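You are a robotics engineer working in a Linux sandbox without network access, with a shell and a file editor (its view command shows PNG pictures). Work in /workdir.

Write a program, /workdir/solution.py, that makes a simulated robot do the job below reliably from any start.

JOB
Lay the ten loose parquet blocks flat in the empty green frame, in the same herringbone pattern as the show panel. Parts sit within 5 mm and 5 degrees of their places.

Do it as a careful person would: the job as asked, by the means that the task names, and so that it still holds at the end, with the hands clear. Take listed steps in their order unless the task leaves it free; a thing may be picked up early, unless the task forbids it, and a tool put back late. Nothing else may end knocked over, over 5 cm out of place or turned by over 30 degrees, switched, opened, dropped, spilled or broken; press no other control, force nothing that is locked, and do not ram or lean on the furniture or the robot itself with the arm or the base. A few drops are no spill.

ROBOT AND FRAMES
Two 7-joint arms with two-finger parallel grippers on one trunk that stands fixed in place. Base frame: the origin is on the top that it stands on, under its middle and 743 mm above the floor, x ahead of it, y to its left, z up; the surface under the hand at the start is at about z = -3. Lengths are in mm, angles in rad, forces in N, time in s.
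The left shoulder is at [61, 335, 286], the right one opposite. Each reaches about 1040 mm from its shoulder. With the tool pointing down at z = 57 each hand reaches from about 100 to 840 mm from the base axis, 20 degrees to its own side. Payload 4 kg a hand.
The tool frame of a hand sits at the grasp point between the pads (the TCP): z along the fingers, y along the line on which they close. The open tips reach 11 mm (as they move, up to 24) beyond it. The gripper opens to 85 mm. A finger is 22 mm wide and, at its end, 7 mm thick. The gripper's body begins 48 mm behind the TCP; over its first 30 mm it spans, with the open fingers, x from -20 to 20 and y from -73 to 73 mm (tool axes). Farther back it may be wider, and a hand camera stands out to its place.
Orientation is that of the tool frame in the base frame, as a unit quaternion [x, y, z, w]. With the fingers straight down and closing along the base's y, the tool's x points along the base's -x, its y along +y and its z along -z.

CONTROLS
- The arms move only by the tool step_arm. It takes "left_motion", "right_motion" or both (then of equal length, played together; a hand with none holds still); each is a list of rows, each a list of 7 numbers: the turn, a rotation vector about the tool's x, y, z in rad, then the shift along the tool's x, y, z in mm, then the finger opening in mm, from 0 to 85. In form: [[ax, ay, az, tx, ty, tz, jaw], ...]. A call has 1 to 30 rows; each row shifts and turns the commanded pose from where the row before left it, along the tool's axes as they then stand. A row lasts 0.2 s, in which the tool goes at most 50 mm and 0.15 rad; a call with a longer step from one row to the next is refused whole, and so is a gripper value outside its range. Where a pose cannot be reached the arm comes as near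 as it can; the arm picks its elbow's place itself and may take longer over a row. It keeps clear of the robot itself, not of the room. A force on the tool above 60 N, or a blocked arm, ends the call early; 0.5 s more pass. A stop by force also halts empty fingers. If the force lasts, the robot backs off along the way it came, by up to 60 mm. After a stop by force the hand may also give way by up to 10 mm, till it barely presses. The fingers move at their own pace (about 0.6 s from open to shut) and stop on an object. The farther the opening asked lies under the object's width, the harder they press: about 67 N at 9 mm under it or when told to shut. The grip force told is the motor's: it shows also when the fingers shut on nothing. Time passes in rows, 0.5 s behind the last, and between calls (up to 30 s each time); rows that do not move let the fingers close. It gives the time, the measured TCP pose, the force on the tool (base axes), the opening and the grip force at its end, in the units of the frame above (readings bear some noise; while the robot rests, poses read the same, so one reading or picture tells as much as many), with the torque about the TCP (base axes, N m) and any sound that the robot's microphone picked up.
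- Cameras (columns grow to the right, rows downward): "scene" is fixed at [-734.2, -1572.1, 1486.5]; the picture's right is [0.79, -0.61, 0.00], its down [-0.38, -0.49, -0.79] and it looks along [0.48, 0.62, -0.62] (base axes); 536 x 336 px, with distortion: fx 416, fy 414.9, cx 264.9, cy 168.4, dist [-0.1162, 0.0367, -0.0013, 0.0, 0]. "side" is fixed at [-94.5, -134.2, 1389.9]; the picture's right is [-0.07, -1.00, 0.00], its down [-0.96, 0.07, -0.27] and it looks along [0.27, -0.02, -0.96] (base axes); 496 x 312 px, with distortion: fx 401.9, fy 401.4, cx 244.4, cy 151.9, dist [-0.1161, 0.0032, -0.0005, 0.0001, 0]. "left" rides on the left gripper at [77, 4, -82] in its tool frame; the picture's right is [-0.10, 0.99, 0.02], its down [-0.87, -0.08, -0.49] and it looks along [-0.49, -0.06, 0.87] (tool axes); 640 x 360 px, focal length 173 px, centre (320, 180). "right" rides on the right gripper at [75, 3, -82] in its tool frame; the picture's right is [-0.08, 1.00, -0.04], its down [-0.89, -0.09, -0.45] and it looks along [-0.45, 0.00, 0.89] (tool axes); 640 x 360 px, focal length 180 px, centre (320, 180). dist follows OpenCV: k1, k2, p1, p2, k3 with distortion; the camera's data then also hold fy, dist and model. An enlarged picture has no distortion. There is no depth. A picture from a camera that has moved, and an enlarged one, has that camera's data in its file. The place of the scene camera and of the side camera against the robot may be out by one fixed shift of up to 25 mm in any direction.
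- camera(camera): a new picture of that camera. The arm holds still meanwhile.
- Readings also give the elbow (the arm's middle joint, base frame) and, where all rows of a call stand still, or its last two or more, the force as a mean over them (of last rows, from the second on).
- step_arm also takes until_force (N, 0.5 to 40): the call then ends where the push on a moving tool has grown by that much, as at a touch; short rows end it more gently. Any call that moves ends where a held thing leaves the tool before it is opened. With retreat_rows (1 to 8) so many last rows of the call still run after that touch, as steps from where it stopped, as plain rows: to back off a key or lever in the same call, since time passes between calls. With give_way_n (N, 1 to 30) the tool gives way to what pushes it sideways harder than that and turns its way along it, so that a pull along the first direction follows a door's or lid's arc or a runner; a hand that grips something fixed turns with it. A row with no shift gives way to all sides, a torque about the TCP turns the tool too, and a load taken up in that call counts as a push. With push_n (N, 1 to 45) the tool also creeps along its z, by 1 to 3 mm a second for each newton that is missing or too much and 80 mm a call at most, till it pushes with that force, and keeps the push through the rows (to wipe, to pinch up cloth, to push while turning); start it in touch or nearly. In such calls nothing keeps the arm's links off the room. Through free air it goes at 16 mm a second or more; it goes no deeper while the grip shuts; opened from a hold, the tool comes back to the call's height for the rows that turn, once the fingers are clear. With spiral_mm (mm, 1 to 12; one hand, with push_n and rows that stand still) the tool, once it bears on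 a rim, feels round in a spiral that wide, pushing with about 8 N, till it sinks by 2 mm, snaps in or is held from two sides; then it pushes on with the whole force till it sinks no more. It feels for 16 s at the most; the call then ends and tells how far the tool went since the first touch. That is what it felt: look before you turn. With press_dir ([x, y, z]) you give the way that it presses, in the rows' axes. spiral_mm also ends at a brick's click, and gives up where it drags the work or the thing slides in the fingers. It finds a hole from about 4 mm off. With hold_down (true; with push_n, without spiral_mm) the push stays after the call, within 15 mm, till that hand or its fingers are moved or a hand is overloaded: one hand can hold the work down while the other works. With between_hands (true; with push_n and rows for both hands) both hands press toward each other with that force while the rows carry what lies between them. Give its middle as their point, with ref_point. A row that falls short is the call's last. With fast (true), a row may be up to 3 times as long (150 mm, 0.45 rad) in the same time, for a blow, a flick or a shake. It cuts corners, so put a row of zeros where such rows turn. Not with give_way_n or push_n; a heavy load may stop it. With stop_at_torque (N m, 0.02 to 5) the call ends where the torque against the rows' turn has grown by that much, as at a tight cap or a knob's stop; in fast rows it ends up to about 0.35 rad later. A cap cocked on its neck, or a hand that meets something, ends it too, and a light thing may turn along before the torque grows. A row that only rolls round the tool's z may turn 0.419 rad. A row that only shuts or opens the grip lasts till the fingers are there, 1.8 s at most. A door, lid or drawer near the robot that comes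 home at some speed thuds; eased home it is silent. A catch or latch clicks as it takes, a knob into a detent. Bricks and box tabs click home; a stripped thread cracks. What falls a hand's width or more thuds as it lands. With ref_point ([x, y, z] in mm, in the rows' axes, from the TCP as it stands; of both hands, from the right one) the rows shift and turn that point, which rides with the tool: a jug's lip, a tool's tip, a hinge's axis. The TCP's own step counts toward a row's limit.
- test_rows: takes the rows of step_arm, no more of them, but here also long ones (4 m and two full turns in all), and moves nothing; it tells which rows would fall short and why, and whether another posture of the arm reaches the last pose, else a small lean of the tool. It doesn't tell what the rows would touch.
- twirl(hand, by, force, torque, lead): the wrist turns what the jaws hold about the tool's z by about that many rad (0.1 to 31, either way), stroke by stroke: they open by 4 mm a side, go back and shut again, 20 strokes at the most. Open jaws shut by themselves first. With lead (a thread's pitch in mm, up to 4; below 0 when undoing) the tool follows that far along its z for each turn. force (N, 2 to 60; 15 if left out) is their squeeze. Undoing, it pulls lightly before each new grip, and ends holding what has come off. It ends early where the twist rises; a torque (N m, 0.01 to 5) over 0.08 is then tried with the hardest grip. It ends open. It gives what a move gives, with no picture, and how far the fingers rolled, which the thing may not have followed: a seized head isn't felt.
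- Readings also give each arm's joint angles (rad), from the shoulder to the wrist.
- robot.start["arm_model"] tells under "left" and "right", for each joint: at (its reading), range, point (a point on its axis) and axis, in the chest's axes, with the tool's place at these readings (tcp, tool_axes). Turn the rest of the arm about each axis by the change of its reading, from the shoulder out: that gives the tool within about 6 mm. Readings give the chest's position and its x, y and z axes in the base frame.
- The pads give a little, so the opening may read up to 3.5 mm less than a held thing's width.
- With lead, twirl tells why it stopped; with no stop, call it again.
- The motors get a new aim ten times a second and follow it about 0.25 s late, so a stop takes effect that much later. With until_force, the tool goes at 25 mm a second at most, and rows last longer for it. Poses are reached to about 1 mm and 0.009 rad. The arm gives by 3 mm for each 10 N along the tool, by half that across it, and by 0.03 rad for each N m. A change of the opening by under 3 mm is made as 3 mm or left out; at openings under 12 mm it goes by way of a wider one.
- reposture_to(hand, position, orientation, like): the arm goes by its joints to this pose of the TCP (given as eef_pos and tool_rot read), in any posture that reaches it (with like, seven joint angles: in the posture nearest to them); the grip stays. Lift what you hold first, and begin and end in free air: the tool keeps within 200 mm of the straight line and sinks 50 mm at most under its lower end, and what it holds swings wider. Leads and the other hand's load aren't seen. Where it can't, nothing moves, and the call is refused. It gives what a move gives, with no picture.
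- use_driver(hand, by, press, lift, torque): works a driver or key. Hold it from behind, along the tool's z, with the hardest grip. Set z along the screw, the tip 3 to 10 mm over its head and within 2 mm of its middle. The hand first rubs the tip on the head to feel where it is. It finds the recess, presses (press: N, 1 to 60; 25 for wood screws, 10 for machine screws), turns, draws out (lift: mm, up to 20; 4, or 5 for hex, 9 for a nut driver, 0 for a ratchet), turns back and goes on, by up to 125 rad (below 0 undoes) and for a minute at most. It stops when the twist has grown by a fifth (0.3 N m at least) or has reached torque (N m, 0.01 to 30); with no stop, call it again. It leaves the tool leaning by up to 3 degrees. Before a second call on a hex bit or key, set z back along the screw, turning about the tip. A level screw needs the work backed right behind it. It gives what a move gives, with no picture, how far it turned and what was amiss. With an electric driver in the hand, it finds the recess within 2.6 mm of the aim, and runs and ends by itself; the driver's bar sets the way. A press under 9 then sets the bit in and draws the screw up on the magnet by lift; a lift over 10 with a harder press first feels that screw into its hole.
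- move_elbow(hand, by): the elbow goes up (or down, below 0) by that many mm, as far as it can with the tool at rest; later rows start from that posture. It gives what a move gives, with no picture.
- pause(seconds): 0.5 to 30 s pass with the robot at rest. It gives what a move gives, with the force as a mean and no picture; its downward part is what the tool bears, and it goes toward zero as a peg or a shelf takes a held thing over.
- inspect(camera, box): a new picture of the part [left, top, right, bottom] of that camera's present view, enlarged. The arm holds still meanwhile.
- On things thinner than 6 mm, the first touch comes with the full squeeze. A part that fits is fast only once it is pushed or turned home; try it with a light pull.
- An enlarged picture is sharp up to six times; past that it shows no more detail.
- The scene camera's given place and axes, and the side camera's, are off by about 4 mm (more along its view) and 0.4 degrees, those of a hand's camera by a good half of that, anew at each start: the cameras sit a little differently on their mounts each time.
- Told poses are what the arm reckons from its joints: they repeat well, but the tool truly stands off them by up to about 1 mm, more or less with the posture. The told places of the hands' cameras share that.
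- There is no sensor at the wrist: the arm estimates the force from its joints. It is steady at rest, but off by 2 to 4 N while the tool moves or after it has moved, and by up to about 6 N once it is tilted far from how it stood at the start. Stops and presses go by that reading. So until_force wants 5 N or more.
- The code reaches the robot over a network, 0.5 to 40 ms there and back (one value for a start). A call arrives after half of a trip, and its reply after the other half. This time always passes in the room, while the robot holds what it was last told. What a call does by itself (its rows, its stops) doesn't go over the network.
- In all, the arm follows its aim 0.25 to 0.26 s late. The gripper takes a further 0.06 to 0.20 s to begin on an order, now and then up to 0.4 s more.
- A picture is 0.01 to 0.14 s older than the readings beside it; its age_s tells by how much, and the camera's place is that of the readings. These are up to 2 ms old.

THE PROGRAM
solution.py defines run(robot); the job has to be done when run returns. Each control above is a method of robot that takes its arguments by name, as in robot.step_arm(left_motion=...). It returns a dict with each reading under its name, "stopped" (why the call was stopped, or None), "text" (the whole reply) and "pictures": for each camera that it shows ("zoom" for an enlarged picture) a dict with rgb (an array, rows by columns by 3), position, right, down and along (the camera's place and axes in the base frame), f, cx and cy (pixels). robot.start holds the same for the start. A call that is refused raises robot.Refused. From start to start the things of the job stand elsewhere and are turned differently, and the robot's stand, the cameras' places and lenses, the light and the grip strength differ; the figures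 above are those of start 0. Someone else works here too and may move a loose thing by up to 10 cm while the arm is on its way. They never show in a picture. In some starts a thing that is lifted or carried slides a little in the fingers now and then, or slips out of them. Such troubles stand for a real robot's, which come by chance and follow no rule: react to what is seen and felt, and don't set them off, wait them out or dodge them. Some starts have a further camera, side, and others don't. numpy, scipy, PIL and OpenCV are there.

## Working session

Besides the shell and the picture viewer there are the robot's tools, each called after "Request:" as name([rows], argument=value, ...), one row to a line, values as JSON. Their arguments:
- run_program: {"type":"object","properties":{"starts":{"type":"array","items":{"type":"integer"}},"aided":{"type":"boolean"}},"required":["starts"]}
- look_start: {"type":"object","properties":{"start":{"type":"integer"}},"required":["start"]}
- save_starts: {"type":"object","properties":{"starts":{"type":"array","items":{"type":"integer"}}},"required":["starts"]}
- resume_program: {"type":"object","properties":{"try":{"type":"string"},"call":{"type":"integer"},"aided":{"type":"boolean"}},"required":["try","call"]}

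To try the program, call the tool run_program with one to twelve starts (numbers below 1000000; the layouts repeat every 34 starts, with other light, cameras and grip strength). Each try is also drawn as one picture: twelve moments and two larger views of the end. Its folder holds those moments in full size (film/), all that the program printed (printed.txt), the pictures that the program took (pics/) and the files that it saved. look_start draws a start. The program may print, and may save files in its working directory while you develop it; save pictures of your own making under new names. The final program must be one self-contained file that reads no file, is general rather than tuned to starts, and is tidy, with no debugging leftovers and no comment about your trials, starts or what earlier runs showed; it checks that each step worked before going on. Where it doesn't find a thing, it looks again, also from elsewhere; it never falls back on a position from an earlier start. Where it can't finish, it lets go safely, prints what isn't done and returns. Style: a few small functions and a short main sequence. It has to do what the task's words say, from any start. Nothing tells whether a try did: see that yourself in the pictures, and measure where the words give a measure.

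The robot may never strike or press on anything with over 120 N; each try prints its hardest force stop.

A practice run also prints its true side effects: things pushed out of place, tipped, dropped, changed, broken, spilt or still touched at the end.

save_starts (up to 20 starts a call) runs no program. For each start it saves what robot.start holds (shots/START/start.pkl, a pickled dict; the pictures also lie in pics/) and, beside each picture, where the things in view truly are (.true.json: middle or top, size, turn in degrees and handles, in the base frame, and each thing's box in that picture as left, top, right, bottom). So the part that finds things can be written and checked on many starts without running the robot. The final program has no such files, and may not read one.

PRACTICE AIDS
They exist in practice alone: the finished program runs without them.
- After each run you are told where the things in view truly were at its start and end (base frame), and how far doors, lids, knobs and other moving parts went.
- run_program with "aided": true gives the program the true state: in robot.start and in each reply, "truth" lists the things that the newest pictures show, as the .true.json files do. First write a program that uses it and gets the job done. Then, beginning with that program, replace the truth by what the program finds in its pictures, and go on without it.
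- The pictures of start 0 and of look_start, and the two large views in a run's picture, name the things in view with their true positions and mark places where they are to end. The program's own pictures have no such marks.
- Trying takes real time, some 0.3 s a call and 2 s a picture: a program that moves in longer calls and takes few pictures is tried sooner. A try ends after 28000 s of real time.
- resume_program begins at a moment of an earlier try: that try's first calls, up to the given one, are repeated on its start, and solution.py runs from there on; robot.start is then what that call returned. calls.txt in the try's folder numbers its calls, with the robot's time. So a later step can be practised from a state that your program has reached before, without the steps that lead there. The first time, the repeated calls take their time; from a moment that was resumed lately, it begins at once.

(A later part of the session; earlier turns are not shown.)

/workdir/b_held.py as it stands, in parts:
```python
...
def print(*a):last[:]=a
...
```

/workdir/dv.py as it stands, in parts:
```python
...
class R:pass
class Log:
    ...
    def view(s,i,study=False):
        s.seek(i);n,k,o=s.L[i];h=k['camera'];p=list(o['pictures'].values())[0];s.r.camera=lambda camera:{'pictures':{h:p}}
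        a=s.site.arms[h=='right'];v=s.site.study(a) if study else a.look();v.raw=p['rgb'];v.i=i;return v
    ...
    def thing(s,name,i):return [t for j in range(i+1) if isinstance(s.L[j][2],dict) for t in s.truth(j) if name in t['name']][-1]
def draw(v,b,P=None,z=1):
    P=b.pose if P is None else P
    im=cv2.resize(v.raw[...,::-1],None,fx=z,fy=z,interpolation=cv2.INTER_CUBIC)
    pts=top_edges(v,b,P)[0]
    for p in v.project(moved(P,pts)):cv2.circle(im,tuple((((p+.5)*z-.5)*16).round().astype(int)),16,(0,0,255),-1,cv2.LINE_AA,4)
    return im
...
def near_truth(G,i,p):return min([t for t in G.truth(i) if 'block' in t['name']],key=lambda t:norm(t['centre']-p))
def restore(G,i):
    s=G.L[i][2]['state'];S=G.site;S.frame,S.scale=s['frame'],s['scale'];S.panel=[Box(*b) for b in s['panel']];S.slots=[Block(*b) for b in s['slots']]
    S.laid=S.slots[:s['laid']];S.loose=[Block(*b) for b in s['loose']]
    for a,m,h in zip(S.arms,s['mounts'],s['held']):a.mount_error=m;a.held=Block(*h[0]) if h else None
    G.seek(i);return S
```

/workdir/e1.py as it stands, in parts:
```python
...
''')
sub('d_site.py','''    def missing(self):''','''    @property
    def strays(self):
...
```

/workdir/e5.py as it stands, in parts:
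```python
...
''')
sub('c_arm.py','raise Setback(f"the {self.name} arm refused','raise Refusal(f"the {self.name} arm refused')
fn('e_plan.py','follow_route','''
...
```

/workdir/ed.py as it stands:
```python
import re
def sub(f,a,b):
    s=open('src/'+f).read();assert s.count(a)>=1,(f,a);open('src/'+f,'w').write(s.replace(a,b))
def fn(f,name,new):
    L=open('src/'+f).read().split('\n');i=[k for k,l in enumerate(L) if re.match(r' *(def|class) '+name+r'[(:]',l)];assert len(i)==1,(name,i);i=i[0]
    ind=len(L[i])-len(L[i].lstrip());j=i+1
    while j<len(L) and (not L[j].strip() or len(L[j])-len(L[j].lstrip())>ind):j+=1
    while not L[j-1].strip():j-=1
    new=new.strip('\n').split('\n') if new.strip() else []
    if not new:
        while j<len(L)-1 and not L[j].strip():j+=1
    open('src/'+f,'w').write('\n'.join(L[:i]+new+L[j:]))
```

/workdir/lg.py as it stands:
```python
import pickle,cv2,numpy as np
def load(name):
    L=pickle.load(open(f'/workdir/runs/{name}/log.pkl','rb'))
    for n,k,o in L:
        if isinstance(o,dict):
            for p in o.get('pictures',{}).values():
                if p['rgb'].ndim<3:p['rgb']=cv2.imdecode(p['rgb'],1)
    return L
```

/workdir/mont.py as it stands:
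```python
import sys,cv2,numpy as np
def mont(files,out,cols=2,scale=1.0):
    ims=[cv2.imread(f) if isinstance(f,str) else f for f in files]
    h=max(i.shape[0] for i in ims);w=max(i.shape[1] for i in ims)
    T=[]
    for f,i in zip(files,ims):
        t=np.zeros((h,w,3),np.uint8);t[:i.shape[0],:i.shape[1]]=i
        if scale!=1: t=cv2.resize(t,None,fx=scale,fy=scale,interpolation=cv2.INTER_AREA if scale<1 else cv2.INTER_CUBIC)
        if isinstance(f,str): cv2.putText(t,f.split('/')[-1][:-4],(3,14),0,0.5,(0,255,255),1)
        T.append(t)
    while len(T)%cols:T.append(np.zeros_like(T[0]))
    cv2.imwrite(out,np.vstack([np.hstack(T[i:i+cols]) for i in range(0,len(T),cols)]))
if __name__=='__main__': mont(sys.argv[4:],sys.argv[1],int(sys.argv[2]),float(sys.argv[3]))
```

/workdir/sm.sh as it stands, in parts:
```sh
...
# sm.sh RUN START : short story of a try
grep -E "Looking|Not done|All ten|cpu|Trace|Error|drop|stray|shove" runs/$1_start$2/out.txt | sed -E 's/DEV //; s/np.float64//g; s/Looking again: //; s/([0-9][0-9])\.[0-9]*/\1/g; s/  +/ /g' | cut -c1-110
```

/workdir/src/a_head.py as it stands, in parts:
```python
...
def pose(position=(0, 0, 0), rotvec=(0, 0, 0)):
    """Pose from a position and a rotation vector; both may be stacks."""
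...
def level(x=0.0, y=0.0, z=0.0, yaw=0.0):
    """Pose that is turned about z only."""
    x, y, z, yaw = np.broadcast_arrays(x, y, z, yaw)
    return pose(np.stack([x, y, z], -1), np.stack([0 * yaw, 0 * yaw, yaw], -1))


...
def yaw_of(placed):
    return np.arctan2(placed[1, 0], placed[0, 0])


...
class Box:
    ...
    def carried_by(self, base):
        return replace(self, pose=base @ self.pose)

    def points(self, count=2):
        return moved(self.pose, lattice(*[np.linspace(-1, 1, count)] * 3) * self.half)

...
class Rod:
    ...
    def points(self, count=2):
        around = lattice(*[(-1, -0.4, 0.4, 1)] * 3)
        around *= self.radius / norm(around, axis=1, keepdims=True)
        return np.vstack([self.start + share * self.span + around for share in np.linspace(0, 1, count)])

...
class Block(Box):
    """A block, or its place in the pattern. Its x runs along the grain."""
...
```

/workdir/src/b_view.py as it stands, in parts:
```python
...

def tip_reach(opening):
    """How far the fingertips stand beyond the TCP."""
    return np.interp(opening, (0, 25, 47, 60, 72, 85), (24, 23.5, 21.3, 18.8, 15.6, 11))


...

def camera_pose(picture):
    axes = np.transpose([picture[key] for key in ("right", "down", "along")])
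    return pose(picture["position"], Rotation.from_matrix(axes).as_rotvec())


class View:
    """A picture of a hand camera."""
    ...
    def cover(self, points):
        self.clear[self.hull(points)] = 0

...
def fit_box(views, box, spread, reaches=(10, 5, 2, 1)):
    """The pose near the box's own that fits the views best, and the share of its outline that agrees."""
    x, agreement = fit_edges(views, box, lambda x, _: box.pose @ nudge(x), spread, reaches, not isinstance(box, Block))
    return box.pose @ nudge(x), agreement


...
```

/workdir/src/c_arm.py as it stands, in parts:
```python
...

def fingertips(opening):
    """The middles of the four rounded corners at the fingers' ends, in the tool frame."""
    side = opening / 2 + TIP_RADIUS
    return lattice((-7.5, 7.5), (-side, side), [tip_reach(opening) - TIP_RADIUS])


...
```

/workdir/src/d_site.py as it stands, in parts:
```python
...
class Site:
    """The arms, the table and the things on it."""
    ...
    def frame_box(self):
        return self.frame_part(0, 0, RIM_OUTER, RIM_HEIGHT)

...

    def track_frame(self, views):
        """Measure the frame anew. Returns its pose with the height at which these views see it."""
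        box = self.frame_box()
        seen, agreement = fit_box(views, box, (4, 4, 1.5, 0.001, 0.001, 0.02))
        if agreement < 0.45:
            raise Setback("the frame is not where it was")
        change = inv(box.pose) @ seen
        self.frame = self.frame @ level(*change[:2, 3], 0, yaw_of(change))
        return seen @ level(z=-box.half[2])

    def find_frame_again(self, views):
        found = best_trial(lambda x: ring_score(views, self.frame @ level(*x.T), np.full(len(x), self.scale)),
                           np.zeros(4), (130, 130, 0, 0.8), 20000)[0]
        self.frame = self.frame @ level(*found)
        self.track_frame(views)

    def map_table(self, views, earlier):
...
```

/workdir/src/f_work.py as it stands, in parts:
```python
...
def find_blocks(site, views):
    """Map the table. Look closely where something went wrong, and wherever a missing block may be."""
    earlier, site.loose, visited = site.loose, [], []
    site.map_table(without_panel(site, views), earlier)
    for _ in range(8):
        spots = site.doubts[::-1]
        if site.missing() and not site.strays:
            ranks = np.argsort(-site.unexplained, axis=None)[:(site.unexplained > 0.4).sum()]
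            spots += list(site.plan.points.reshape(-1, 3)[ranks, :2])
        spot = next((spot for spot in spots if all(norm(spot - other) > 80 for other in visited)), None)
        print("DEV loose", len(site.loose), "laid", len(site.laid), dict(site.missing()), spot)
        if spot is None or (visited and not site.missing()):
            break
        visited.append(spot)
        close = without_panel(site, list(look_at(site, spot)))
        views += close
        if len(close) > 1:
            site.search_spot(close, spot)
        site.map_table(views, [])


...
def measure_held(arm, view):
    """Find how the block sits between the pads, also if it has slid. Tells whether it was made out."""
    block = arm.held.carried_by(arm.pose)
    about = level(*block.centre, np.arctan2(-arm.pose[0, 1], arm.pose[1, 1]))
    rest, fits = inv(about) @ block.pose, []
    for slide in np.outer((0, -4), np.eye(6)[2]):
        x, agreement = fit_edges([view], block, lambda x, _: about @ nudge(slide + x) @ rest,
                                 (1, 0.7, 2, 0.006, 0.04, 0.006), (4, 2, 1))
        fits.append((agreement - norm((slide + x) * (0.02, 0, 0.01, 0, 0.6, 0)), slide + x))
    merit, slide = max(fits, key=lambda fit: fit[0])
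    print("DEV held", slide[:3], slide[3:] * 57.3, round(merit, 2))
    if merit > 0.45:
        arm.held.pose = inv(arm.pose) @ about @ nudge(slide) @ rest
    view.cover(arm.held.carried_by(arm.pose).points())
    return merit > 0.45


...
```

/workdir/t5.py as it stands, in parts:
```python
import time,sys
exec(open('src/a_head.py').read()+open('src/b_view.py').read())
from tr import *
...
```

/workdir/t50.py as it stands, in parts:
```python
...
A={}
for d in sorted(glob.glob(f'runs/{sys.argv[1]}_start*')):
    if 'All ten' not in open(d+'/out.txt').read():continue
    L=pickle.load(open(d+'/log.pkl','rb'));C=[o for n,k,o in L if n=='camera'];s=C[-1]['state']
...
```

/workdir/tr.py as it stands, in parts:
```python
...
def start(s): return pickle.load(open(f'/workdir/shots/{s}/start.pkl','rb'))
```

```bash
cd /workdir && cat > t51.py <<'E'
exec(open('dv.py').read())
for d in sorted(glob.glob(f'runs/{sys.argv[1]}_start*')):
    if 'All ten' not in open(d+'/out.txt').read():continue
    G=Log(d[5:]);cams=[i for i in G.pics if G.L[i][0]=='camera'];S=restore(G,cams[-1]);P=[]
    for idx in (cams[:6],cams[-6:]):P.append(fit_box([G.view(i) for i in idx],S.frame_box(),(4,4,1.5,.001,.001,.02))[0])
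    c=inv(P[0])@P[1];print(d[5:].replace('start',''),c[:2,3].round(1),round(yaw_of(c)*150,1),end='; ')
E
python3 t51.py '01[34]'
```

```text
013_11 [-0.1 -0.1] 0.1; 013_13 [ 0.1 -0.1] -0.1; 013_23 [0.1 0.2] 0.2; 013_24 [ 0.  -0.2] -0.0; 013_25 [ 0.1 -0. ] -0.1; 013_26 [0.1 0.1] -0.0; 013_27 [-0.   0.2] 0.1; 013_28 [ 0.2 -0.4] -0.2; 013_29 [-0.3  0. ] 0.0; 013_30 [-0.2  0.1] -0.1; 013_7 [-0.3 -0.2] 0.2; 014_34 [-0.2 -0.2] 0.0; 014_35 [-0.   0.1] -0.3; 014_36 [-0.1 -0. ] -0.1; 014_37 [-0.3  0. ] -0.1; 014_39 [-0.2 -0.1] 0.1; 014_4 [-1.3 -1. ] -0.0; 014_40 [-0.1  0.1] 0.1; 014_42 [-0.1 -0. ] -0.0; 014_43 [-0.3  0.1] 0.3; 014_44 [-2.3 -0.4] -0.4; 014_50 [-0.3  0.2] -0.1; 014_55 [0.2 0.6] -0.3; 
```

```bash
cd /workdir && cat > t52.py <<'E'
exec(open('dv.py').read())
real=print;print=lambda *a:0;E=[]
for d in sorted(glob.glob(f'runs/{sys.argv[1]}')):
    G=Log(d[5:]);txt=open(d+'/out.txt').read().split('\n')
    for a,b in zip(txt,txt[1:]):
        if 'DEV held' in a and 'shift' in b:
            i=int(a[1:a.index(']')]);S=restore(G,i);v=G.view(i);arm=v.arm;measure_held(arm,v);F=S.track_frame([v])
            t=near_truth(G,i,v.tool[:3,3]);f=G.thing('frame',i)
            eb=((arm.pose@arm.held.pose)[:3,3]-t['centre'])@F[:3,:3];ef=(F[:3,3]+(0,0,13*S.scale)-f['centre'])@F[:3,:3];E.append((eb,ef,eb-ef))
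            if abs(eb-ef).max()>2.4:real(d[5:],i,arm.name,eb.round(1),ef.round(1),(eb-ef).round(1))
real(len(E),np.mean(E,0),np.std(E,0))
E
python3 t52.py '014_*'
```

```text
014_start34 65 right [ 0.5 -1.1  1.3] [-1.2 -0.4 -4.6] [ 1.7 -0.7  5.9]
014_start34 213 right [ 0.4  0.4 -1.9] [2.3 0.3 0.7] [-1.8  0.1 -2.6]
014_start39 68 right [ 0.5  0.7 -2.5] [0.7 0.9 0.4] [-0.2 -0.1 -2.9]
014_start39 117 right [-0.2  1.3 -2.5] [0.1 0.6 0.4] [-0.3  0.8 -3. ]
014_start39 264 left [ 1.6 -1.2 -1.6] [-1.4 -1.   0.8] [ 3.  -0.2 -2.4]
014_start43 407 right [-2.8 -0.2 -0.4] [ 0.  -0.3  0.9] [-2.8  0.1 -1.3]
014_start44 169 left [ 1.9  1.5 -0.3] [-1.2  1.8  0.7] [ 3.1 -0.3 -1. ]
014_start50 149 right [ 0.4 -0.1 -0.4] [-0.9  4.2  1. ] [ 1.3 -4.3 -1.5]
014_start55 174 left [ 2.3 -0.9 -0.3] [7.9 0.5 0. ] [-5.7 -1.4 -0.4]
014_start55 199 left [-0.8  2.  -1. ] [ 7.9  1.8 -0.4] [-8.7  0.2 -0.6]
121 [[-0.03  0.23 -0.1 ]
 [-0.03  0.27  0.73]
 [-0.   -0.04 -0.83]] [[0.82 0.9  0.98]
 [1.31 0.94 0.86]
 [1.31 0.77 0.98]]
```

```bash
cd /workdir && cat > t53.py <<'E'
exec(open('dv.py').read())
fs=[]
for st,i in ((55,174),(55,199),(50,149),(34,65)):
    G=Log(f'014_start{st}');S=restore(G,i);v=G.view(i);f=G.thing('frame',i);p=S.frame.copy();measure_held(v.arm,v);F=S.track_frame([v])
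    print(st,i,p[:3,3],F[:3,3],f['centre']);S.frame=F
    n=f'v/c{st}_{i}.png';cv2.imwrite(n,draw(v,S.frame_box()));fs.append(n)
mont(fs,'v/m.png',2,1)
E
python3 t53.py;  w(){ sed 's/np.float64//g' runs/014_start$1/out.txt | awk -F'[][]' "\$2>=$2 && \$2<=$3" | grep -v "still\|wall"| cut -c1-140; echo; }; w 55 172 210
```

```text
DEV held [-0.52  0.18 -4.9 ] [0.02 2.84 0.03] 0.81
55 174 [395.9  291.97  -1.45] [393.8  285.04  -0.63] [394.0, 293.0, 12.0]
DEV held [ 0.69  0.29 -1.16] [ 0.03  0.15 -0.18] 0.87
55 199 [393.79 285.04  -1.45] [395.12 284.93  -1.05] [394.0, 293.0, 12.0]
DEV held [ 0.71 -0.68 -0.77] [ 0.03 -0.69  0.12] 0.93
50 149 [480.33 -14.18  -4.71] [480.72 -18.28  -4.45] [480.0, -14.0, 7.0]
DEV held [ 0.41 -0.16 -0.77] [-0.02 -0.55 -0.13] 0.94
34 65 [ 287.1  -118.59   -2.92] [ 286.66 -115.77   -8.07] [287.0, -117.0, 9.0]
[172] DEV held [-0.09  1.02 -0.51] [ 0.01 -0.34 -0.02] 0.9
[172] DEV lay [ 21.99 -70.64  22.38] [0.65 0.63] tips 12.7
[174] DEV held [0.99 0.23 4.36] [-0.02  3.16 -0.03] 0.83
[176] DEV  shift [20.   20.    5.67] [19.38 19.74  5.42] False [1.1, 0.3, -0.5]
[177] DEV  shift [-0.7  -0.7   5.67] [-0.56 -0.26  7.22] False [0.8, 0.7, 1.0]
[178] DEV  shift [-0.26  0.04  5.67] [0.67 0.65 7.22] False [0.5, 0.4, 1.9]
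[182] DEV  press 1.6
[188] DEV pick left (3, True) [671.41 491.68   9.25] [ 1.8  -0.28  0.07] 1.0 [0. 0.]
[196] DEV held [ 1.19  1.03 -0.54] [ 0.01 -0.31  0.32] 0.93
[196] DEV lay [-24.72 -24.72  22.38] [2.07 2.12] tips 12.9
[199] DEV held [ 1.09 -0.03 -0.4 ] [-0.04  0.51  0.07] 0.86
[201] DEV  shift [15.   15.   10.24] [13.91 13.89 11.46] False [1.8, -0.6, 0.2]
[202] DEV  shift [-0.7  -0.7  10.24] [-1.25 -0.14 10.66] False [2.0, -1.0, 1.1]
[203] DEV  shift [-0.95  0.16 10.24] [-1.37  0.05 10.36] False [1.1, -1.1, 1.5]
[207] DEV  press 1.3
```

View /workdir/v/m.png

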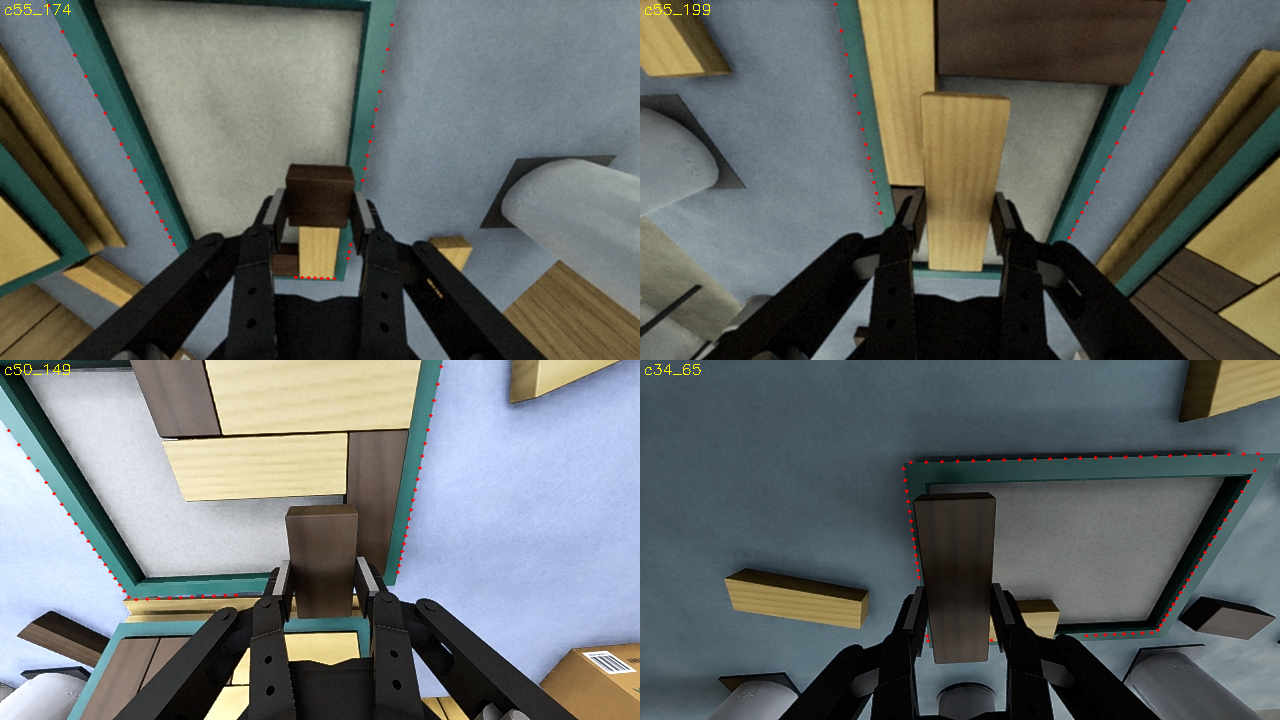

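```bash
cd /workdir && cat > t54.py <<'E'
exec(open('dv.py').read())
print=lambda *a:0;E=[]
for d in sorted(glob.glob(f'runs/01[34]_*')):
    G=Log(d[5:]);txt=open(d+'/out.txt').read().split('\n');F0=None
    for a,b in zip(txt,txt[1:]):
        if 'DEV loose' in a:F0=None
        if 'DEV held' in a and 'shift' in b:
            i=int(a[1:a.index(']')]);S=restore(G,i);v=G.view(i);arm=v.arm;measure_held(arm,v);new=F0 is None
            if new:F0=S.frame
            t=near_truth(G,i,v.tool[:3,3]);f=G.thing('frame',i);p=dict(G.L[i][2]['pictures'][arm.name]);p['rgb']=cv2.imencode('.png',p['rgb'])[1]
            E.append((d[5:].replace('start',''),i,p,{a:b for a,b in arm.reading.items() if a not in('pictures','truth','state','text')},arm.name,arm.mount_error,tuple(vars(arm.held).values()),F0,S.scale,new,t,f))
pickle.dump(E,open('frame.pkl','wb'))
E
python3 t54.py; cat > b_frame.py <<'E'
exec(open('dv.py').read())
r=R();r.start=pickle.load(open('shots/0/start.pkl','rb'));S=Site(r);C=pickle.load(open('frame.pkl','rb'))
V={'a':((4,4,1.5,.001,.001,.02),(10,5,2,1)),'b':((1e-3,1e-3,1e-3,1e-5,1e-5,1e-5),(3,)),'c':((.5,.5,.5,.001,.001,.003),(4,2,1)),'d':((.3,.3,.3,.0005,.0005,.002),(4,2)),'e':((.2,.2,.15,1e-4,1e-4,.001),(4,3)),'f':((.3,.3,.2,1e-4,1e-4,.002),(4,3))}
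for k in sys.argv[1]:
  E=[]
  for s,i,p,rd,n,me,h,F0,sc,new,t,f in C:
    a=S.arms[n=='right'];a.reading=rd;a.mount_error=me;a.held=Block(*h);S.scale=sc
    if new:S.frame=F0
    v=View(dict(p,rgb=cv2.imdecode(p['rgb'],1)),a);v.cover(a.held.carried_by(a.pose).points())
    box=S.frame_box();seen,q=fit_box([v],box,*V[k]);ch=inv(box.pose)@seen;S.frame=S.frame@level(*ch[:2,3],0,yaw_of(ch))
    eb=((a.pose@a.held.pose)[:3,3]-t['centre'])@F0[:3,:3];ef=(seen[:3,3]-f['centre'])@F0[:3,:3];E.append((*(eb-ef),q))
    if abs(eb-ef).max()>2.7 or q<.55:print(' ',s,i,n,eb.round(1),ef.round(1),round(q,2))
  print(k,len(E),np.mean(E,0),np.std(E,0),np.percentile(np.array(E)[:,3],(0,2,10)))
E
export OMP_NUM_THREADS=1 OPENBLAS_NUM_THREADS=1; (python3 b_frame.py abc > o0.txt & python3 b_frame.py def > o1.txt; wait); grep -v '^ ' o0.txt; cat o1.txt
```

```text
a 234 [ 0.03 -0.1  -0.74  0.97] [1.08 0.78 0.89 0.04] [0.75 0.83 0.93]
b 234 [ 0.    0.09 -0.24  0.86] [0.9  1.09 0.89 0.19] [0.08 0.33 0.56]
c 234 [ 0.07 -0.04 -0.63  0.95] [0.81 0.77 0.78 0.1 ] [0.19 0.62 0.84]
  013_13 396 left [ 1.1 -2.7 -1.9] [0.5 0.6 0.3] 1.0
  013_25 46 left [-0.6 -0.8  1.7] [-1.2 -2.8  0. ] 0.35
  013_25 197 left [-0.9  0.2  0.1] [-1.5 -2.9  0.4] 0.98
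  013_25 272 left [-0.8 -0.8 -0.4] [-1.2 -2.4 -0.2] 0.46
  013_28 65 left [ 0.7  0.4 -0.7] [0.1 0.8 0.8] 0.54
  013_28 194 left [ 0.2 -0.2  1.8] [ 0.1 -0.4  0.7] 0.48
  013_7 64 right [-0.2 -1.3  1.2] [0.5 0.5 0.2] 0.48
  014_35 372 right [-0.2  0.   0.8] [ 0.3 -0.5  0.7] 0.3
  014_37 326 left [0.8 1.9 0.1] [-1.  -0.1  0.7] 0.55
  014_39 68 right [ 0.5  0.7 -2.5] [0.4 0.8 0.2] 0.99
  014_39 213 left [ 1.  -0.8 -1. ] [ 0.5  0.4 -0.6] 0.54
  014_39 239 left [-1.3 -0.3 -0.3] [-0.1 -0.5 -0.3] 0.48
  014_44 120 right [ 0.8 -0.8 -1.9] [-1.5  1.3  0.2] 0.19
  014_44 169 left [ 1.9  1.5 -0.3] [-1.2  1.1  0.4] 0.97
  014_55 174 left [ 2.3 -0.9 -0.3] [ 0.9  1.7 -0.9] 0.5
  014_55 289 left [-1.9  1.5 -1.1] [ 1.2  2.1 -0.9] 1.0
d 234 [ 0.06 -0.01 -0.48  0.92] [0.8  0.85 0.8  0.14] [0.19 0.48 0.78]
  013_11 98 right [0.5 0.2 2.3] [ 0.1 -0.4  0.6] 0.5
  013_13 396 left [ 1.1 -2.7 -1.9] [0.3 0.6 0.1] 1.0
  013_23 242 right [-0.6 -3.   0.1] [-0.8 -0.3 -0.6] 0.95
  013_25 46 left [-0.6 -0.8  1.7] [-1.1 -2.8 -0.1] 0.37
  013_25 197 left [-0.9  0.2  0.1] [-1.3 -3.1 -0. ] 0.98
  013_25 272 left [-0.8 -0.8 -0.4] [-1.2 -2.7 -0.2] 0.46
  013_28 65 left [ 0.7  0.4 -0.7] [0.1 0.7 0.5] 0.51
  014_34 43 right [ 0.7 -0.2  1.5] [ 1.1 -0.5  0.7] 0.53
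  014_35 372 right [-0.2  0.   0.8] [ 0.3 -0.4  0.3] 0.32
  014_37 326 left [0.8 1.9 0.1] [-1.  -0.1  0.9] 0.53
  014_39 264 left [ 1.6 -1.2 -1.6] [-0.  -0.5 -0.3] 0.53
  014_44 120 right [ 0.8 -0.8 -1.9] [-1.4  0.9  0.2] 0.2
  014_44 169 left [ 1.9  1.5 -0.3] [-1.2  0.8  0.3] 1.0
  014_44 194 left [-1.   2.2 -1.4] [0.5 1.7 0.1] 0.52
  014_55 289 left [-1.9  1.5 -1.1] [ 1.1  2.  -0.8] 0.97
e 234 [ 0.05  0.01 -0.34  0.92] [0.8  0.9  0.84 0.14] [0.2  0.51 0.76]
  013_13 396 left [ 1.1 -2.7 -1.9] [0.4 0.5 0.2] 1.0
  013_25 46 left [-0.6 -0.8  1.7] [-1.2 -2.5 -0. ] 0.42
  013_25 197 left [-0.9  0.2  0.1] [-1.5 -2.6  0.2] 1.0
  013_25 272 left [-0.8 -0.8 -0.4] [-1.3 -2.3 -0.2] 0.5
  013_28 65 left [ 0.7  0.4 -0.7] [0.  0.8 0.6] 0.51
  013_28 194 left [ 0.2 -0.2  1.8] [ 0.  -0.4  0.6] 0.55
  014_37 326 left [0.8 1.9 0.1] [-1.   0.1  0.9] 0.53
  014_44 120 right [ 0.8 -0.8 -1.9] [-1.6  1.1  0.2] 0.19
  014_44 169 left [ 1.9  1.5 -0.3] [-1.2  1.3  0.4] 1.0
  014_55 289 left [-1.9  1.5 -1.1] [ 1.2  2.1 -0.8] 0.97
f 234 [ 0.07 -0.01 -0.41  0.94] [0.8  0.82 0.82 0.11] [0.19 0.54 0.83]
```

```bash
cd /workdir && sed -i "s/^V={/V={'g':((.7,.7,.5,.001,.001,.005),(6,4,2)),'h':((1,1,.7,.001,.001,.005),(6,4,2)),'i':((.5,.5,.3,.001,.001,.004),(8,6,4)),'j':((.7,.7,.4,.001,.001,.004),(7,5,3)),/" b_frame.py; export OMP_NUM_THREADS=1 OPENBLAS_NUM_THREADS=1; (python3 b_frame.py gh > o0.txt & python3 b_frame.py ij > o1.txt; wait); cat o0.txt o1.txt
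```

```text
  013_13 396 left [ 1.1 -2.7 -1.9] [0.7 0.5 0.5] 1.0
  013_25 272 left [-0.8 -0.8 -0.4] [-1.1 -2.  -0.5] 0.54
  013_7 64 right [-0.2 -1.3  1.2] [0.5 0.2 0.8] 0.52
  014_39 68 right [ 0.5  0.7 -2.5] [0.7 0.8 0.3] 0.99
  014_39 117 right [-0.2  1.3 -2.5] [0.  0.7 0.2] 1.0
  014_39 264 left [ 1.6 -1.2 -1.6] [-1.1 -1.1  0.5] 1.0
  014_44 169 left [ 1.9  1.5 -0.3] [-1.2  1.7  0.6] 1.0
  014_55 289 left [-1.9  1.5 -1.1] [ 1.2  2.2 -0.9] 1.0
g 234 [ 0.07 -0.05 -0.64  0.96] [0.8  0.72 0.78 0.07] [0.52 0.77 0.88]
  013_13 396 left [ 1.1 -2.7 -1.9] [0.8 0.6 0.6] 1.0
  013_25 272 left [-0.8 -0.8 -0.4] [-1.  -1.9 -0.6] 0.54
  014_39 68 right [ 0.5  0.7 -2.5] [0.7 0.9 0.4] 0.99
  014_39 117 right [-0.2  1.3 -2.5] [0.1 0.6 0.3] 1.0
  014_39 264 left [ 1.6 -1.2 -1.6] [-1.3 -1.   0.7] 1.0
  014_43 407 right [-2.8 -0.2 -0.4] [-0.  -0.3  0.8] 0.83
  014_44 169 left [ 1.9  1.5 -0.3] [-1.2  1.8  0.7] 1.0
  014_55 289 left [-1.9  1.5 -1.1] [ 1.2  2.2 -0.9] 1.0
h 234 [ 0.07 -0.06 -0.7   0.96] [0.79 0.71 0.78 0.06] [0.54 0.77 0.9 ]
  013_13 396 left [ 1.1 -2.7 -1.9] [0.6 0.5 0.4] 1.0
  013_25 272 left [-0.8 -0.8 -0.4] [-1.2 -2.1 -0.3] 0.5
  014_39 68 right [ 0.5  0.7 -2.5] [0.6 0.8 0.2] 0.99
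  014_44 169 left [ 1.9  1.5 -0.3] [-1.2  1.7  0.5] 1.0
  014_55 289 left [-1.9  1.5 -1.1] [ 1.2  2.2 -0.9] 0.97
i 234 [ 0.06 -0.05 -0.54  0.96] [0.8  0.74 0.79 0.05] [0.5  0.83 0.91]
  013_13 396 left [ 1.1 -2.7 -1.9] [0.7 0.5 0.4] 1.0
  013_25 272 left [-0.8 -0.8 -0.4] [-1.1 -2.  -0.4] 0.43
  014_39 68 right [ 0.5  0.7 -2.5] [0.7 0.8 0.3] 0.99
  014_39 117 right [-0.2  1.3 -2.5] [0.  0.7 0.2] 1.0
  014_39 264 left [ 1.6 -1.2 -1.6] [-1.2 -1.1  0.4] 0.97
  014_44 169 left [ 1.9  1.5 -0.3] [-1.2  1.7  0.6] 1.0
  014_55 289 left [-1.9  1.5 -1.1] [ 1.2  2.2 -0.9] 0.97
j 234 [ 0.06 -0.05 -0.61  0.96] [0.8  0.72 0.78 0.06] [0.43 0.81 0.9 ]
```

```bash
cd /workdir && cat > e6.py <<'E'
from ed import *
sub('d_site.py','''    def track_frame(self, views):
        """Measure the frame anew. Returns its pose with the height at which these views see it."""''','''    def track_frame(self, views, doubt=1.0):
        """Measure the frame anew, which is known to about doubt mm. Returns it at the height where it is seen."""''')
sub('d_site.py','fit_box(views, box, (4, 4, 1.5, 0.001, 0.001, 0.02))','fit_box(views, box, (doubt, doubt, 0.7, 0.001, 0.001, doubt / 200), (5 + doubt, 4, 2))')
sub('d_site.py','''        self.track_frame(views)
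''','''        self.track_frame(views, doubt=4.0)
''')
s=open('src/b_view.py').read();a=s.index('def tip_reach');b=s.index('def camera_pose');part=s[a:b]
open('src/b_view.py','w').write(s[:a]+s[b:])
sub('c_arm.py','def fingertips(',part+'def fingertips(')
E
python3 e6.py; ./build.sh final; cat build.sh; awk 'length>120{print FILENAME": "FNR}' solution.py; grep -n "DEV\|open(\|pickle" solution.py; grep -n "print(\|#" solution.py; wc -l solution.py; python3 - <<'E'
import ast,re,collections
s=open('solution.py').read();t=ast.parse(s);w=collections.Counter(re.findall(r'\w+',s))
names=set()
for n in ast.walk(t):
    if isinstance(n,(ast.FunctionDef,ast.ClassDef)):names.add(n.name)
    if isinstance(n,ast.Name) and isinstance(n.ctx,ast.Store):names.add(n.id)
    if isinstance(n,ast.Attribute) and isinstance(n.ctx,ast.Store):names.add(n.attr)
    if isinstance(n,ast.alias):names.add(n.asname or n.name)
print([n for n in names if w[n]<2])
for f in ast.walk(t):
    if isinstance(f,ast.FunctionDef):
        st={n.id for n in ast.walk(f) if isinstance(n,ast.Name) and isinstance(n.ctx,ast.Store)}|{a.arg for a in f.args.args};ld={n.id for n in ast.walk(f) if isinstance(n,ast.Name) and isinstance(n.ctx,ast.Load)}
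        if st-ld-{'_'}:print(f.name,st-ld)
        if f.end_lineno-f.lineno>27:print('long',f.name,f.end_lineno-f.lineno)
E
```

```text
#!/bin/sh
cd /workdir
if [ "$1" = final ]; then cat src/[a-y]_*.py | grep -v '"DEV' > solution.py; else cat src/*.py > solution.py; fi
python3 -m py_compile solution.py
19:# Proportions of the parquet set; its scale is measured.
38:# ---------------------------------------------------------------- geometry
145:# ---------------------------------------------------------------- pictures
403:# ---------------------------------------------------------------- what lies on the table
532:# ---------------------------------------------------------------- the arms
731:# ---------------------------------------------------------------- what is known of the room
936:# ---------------------------------------------------------------- planning
1145:# ---------------------------------------------------------------- the work
1474:        except (Setback, ValueError, IndexError) as setback:  # A fit fails thus on views that show too little.
1475:            print(f"Looking again: {setback}")
1496:        print("All ten blocks are laid as the panel shows.")
1499:        print(f"Not done: {len(site.laid)} of the ten blocks are laid, and the pattern is not confirmed.")
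1499 solution.py
[]
long route 29
```

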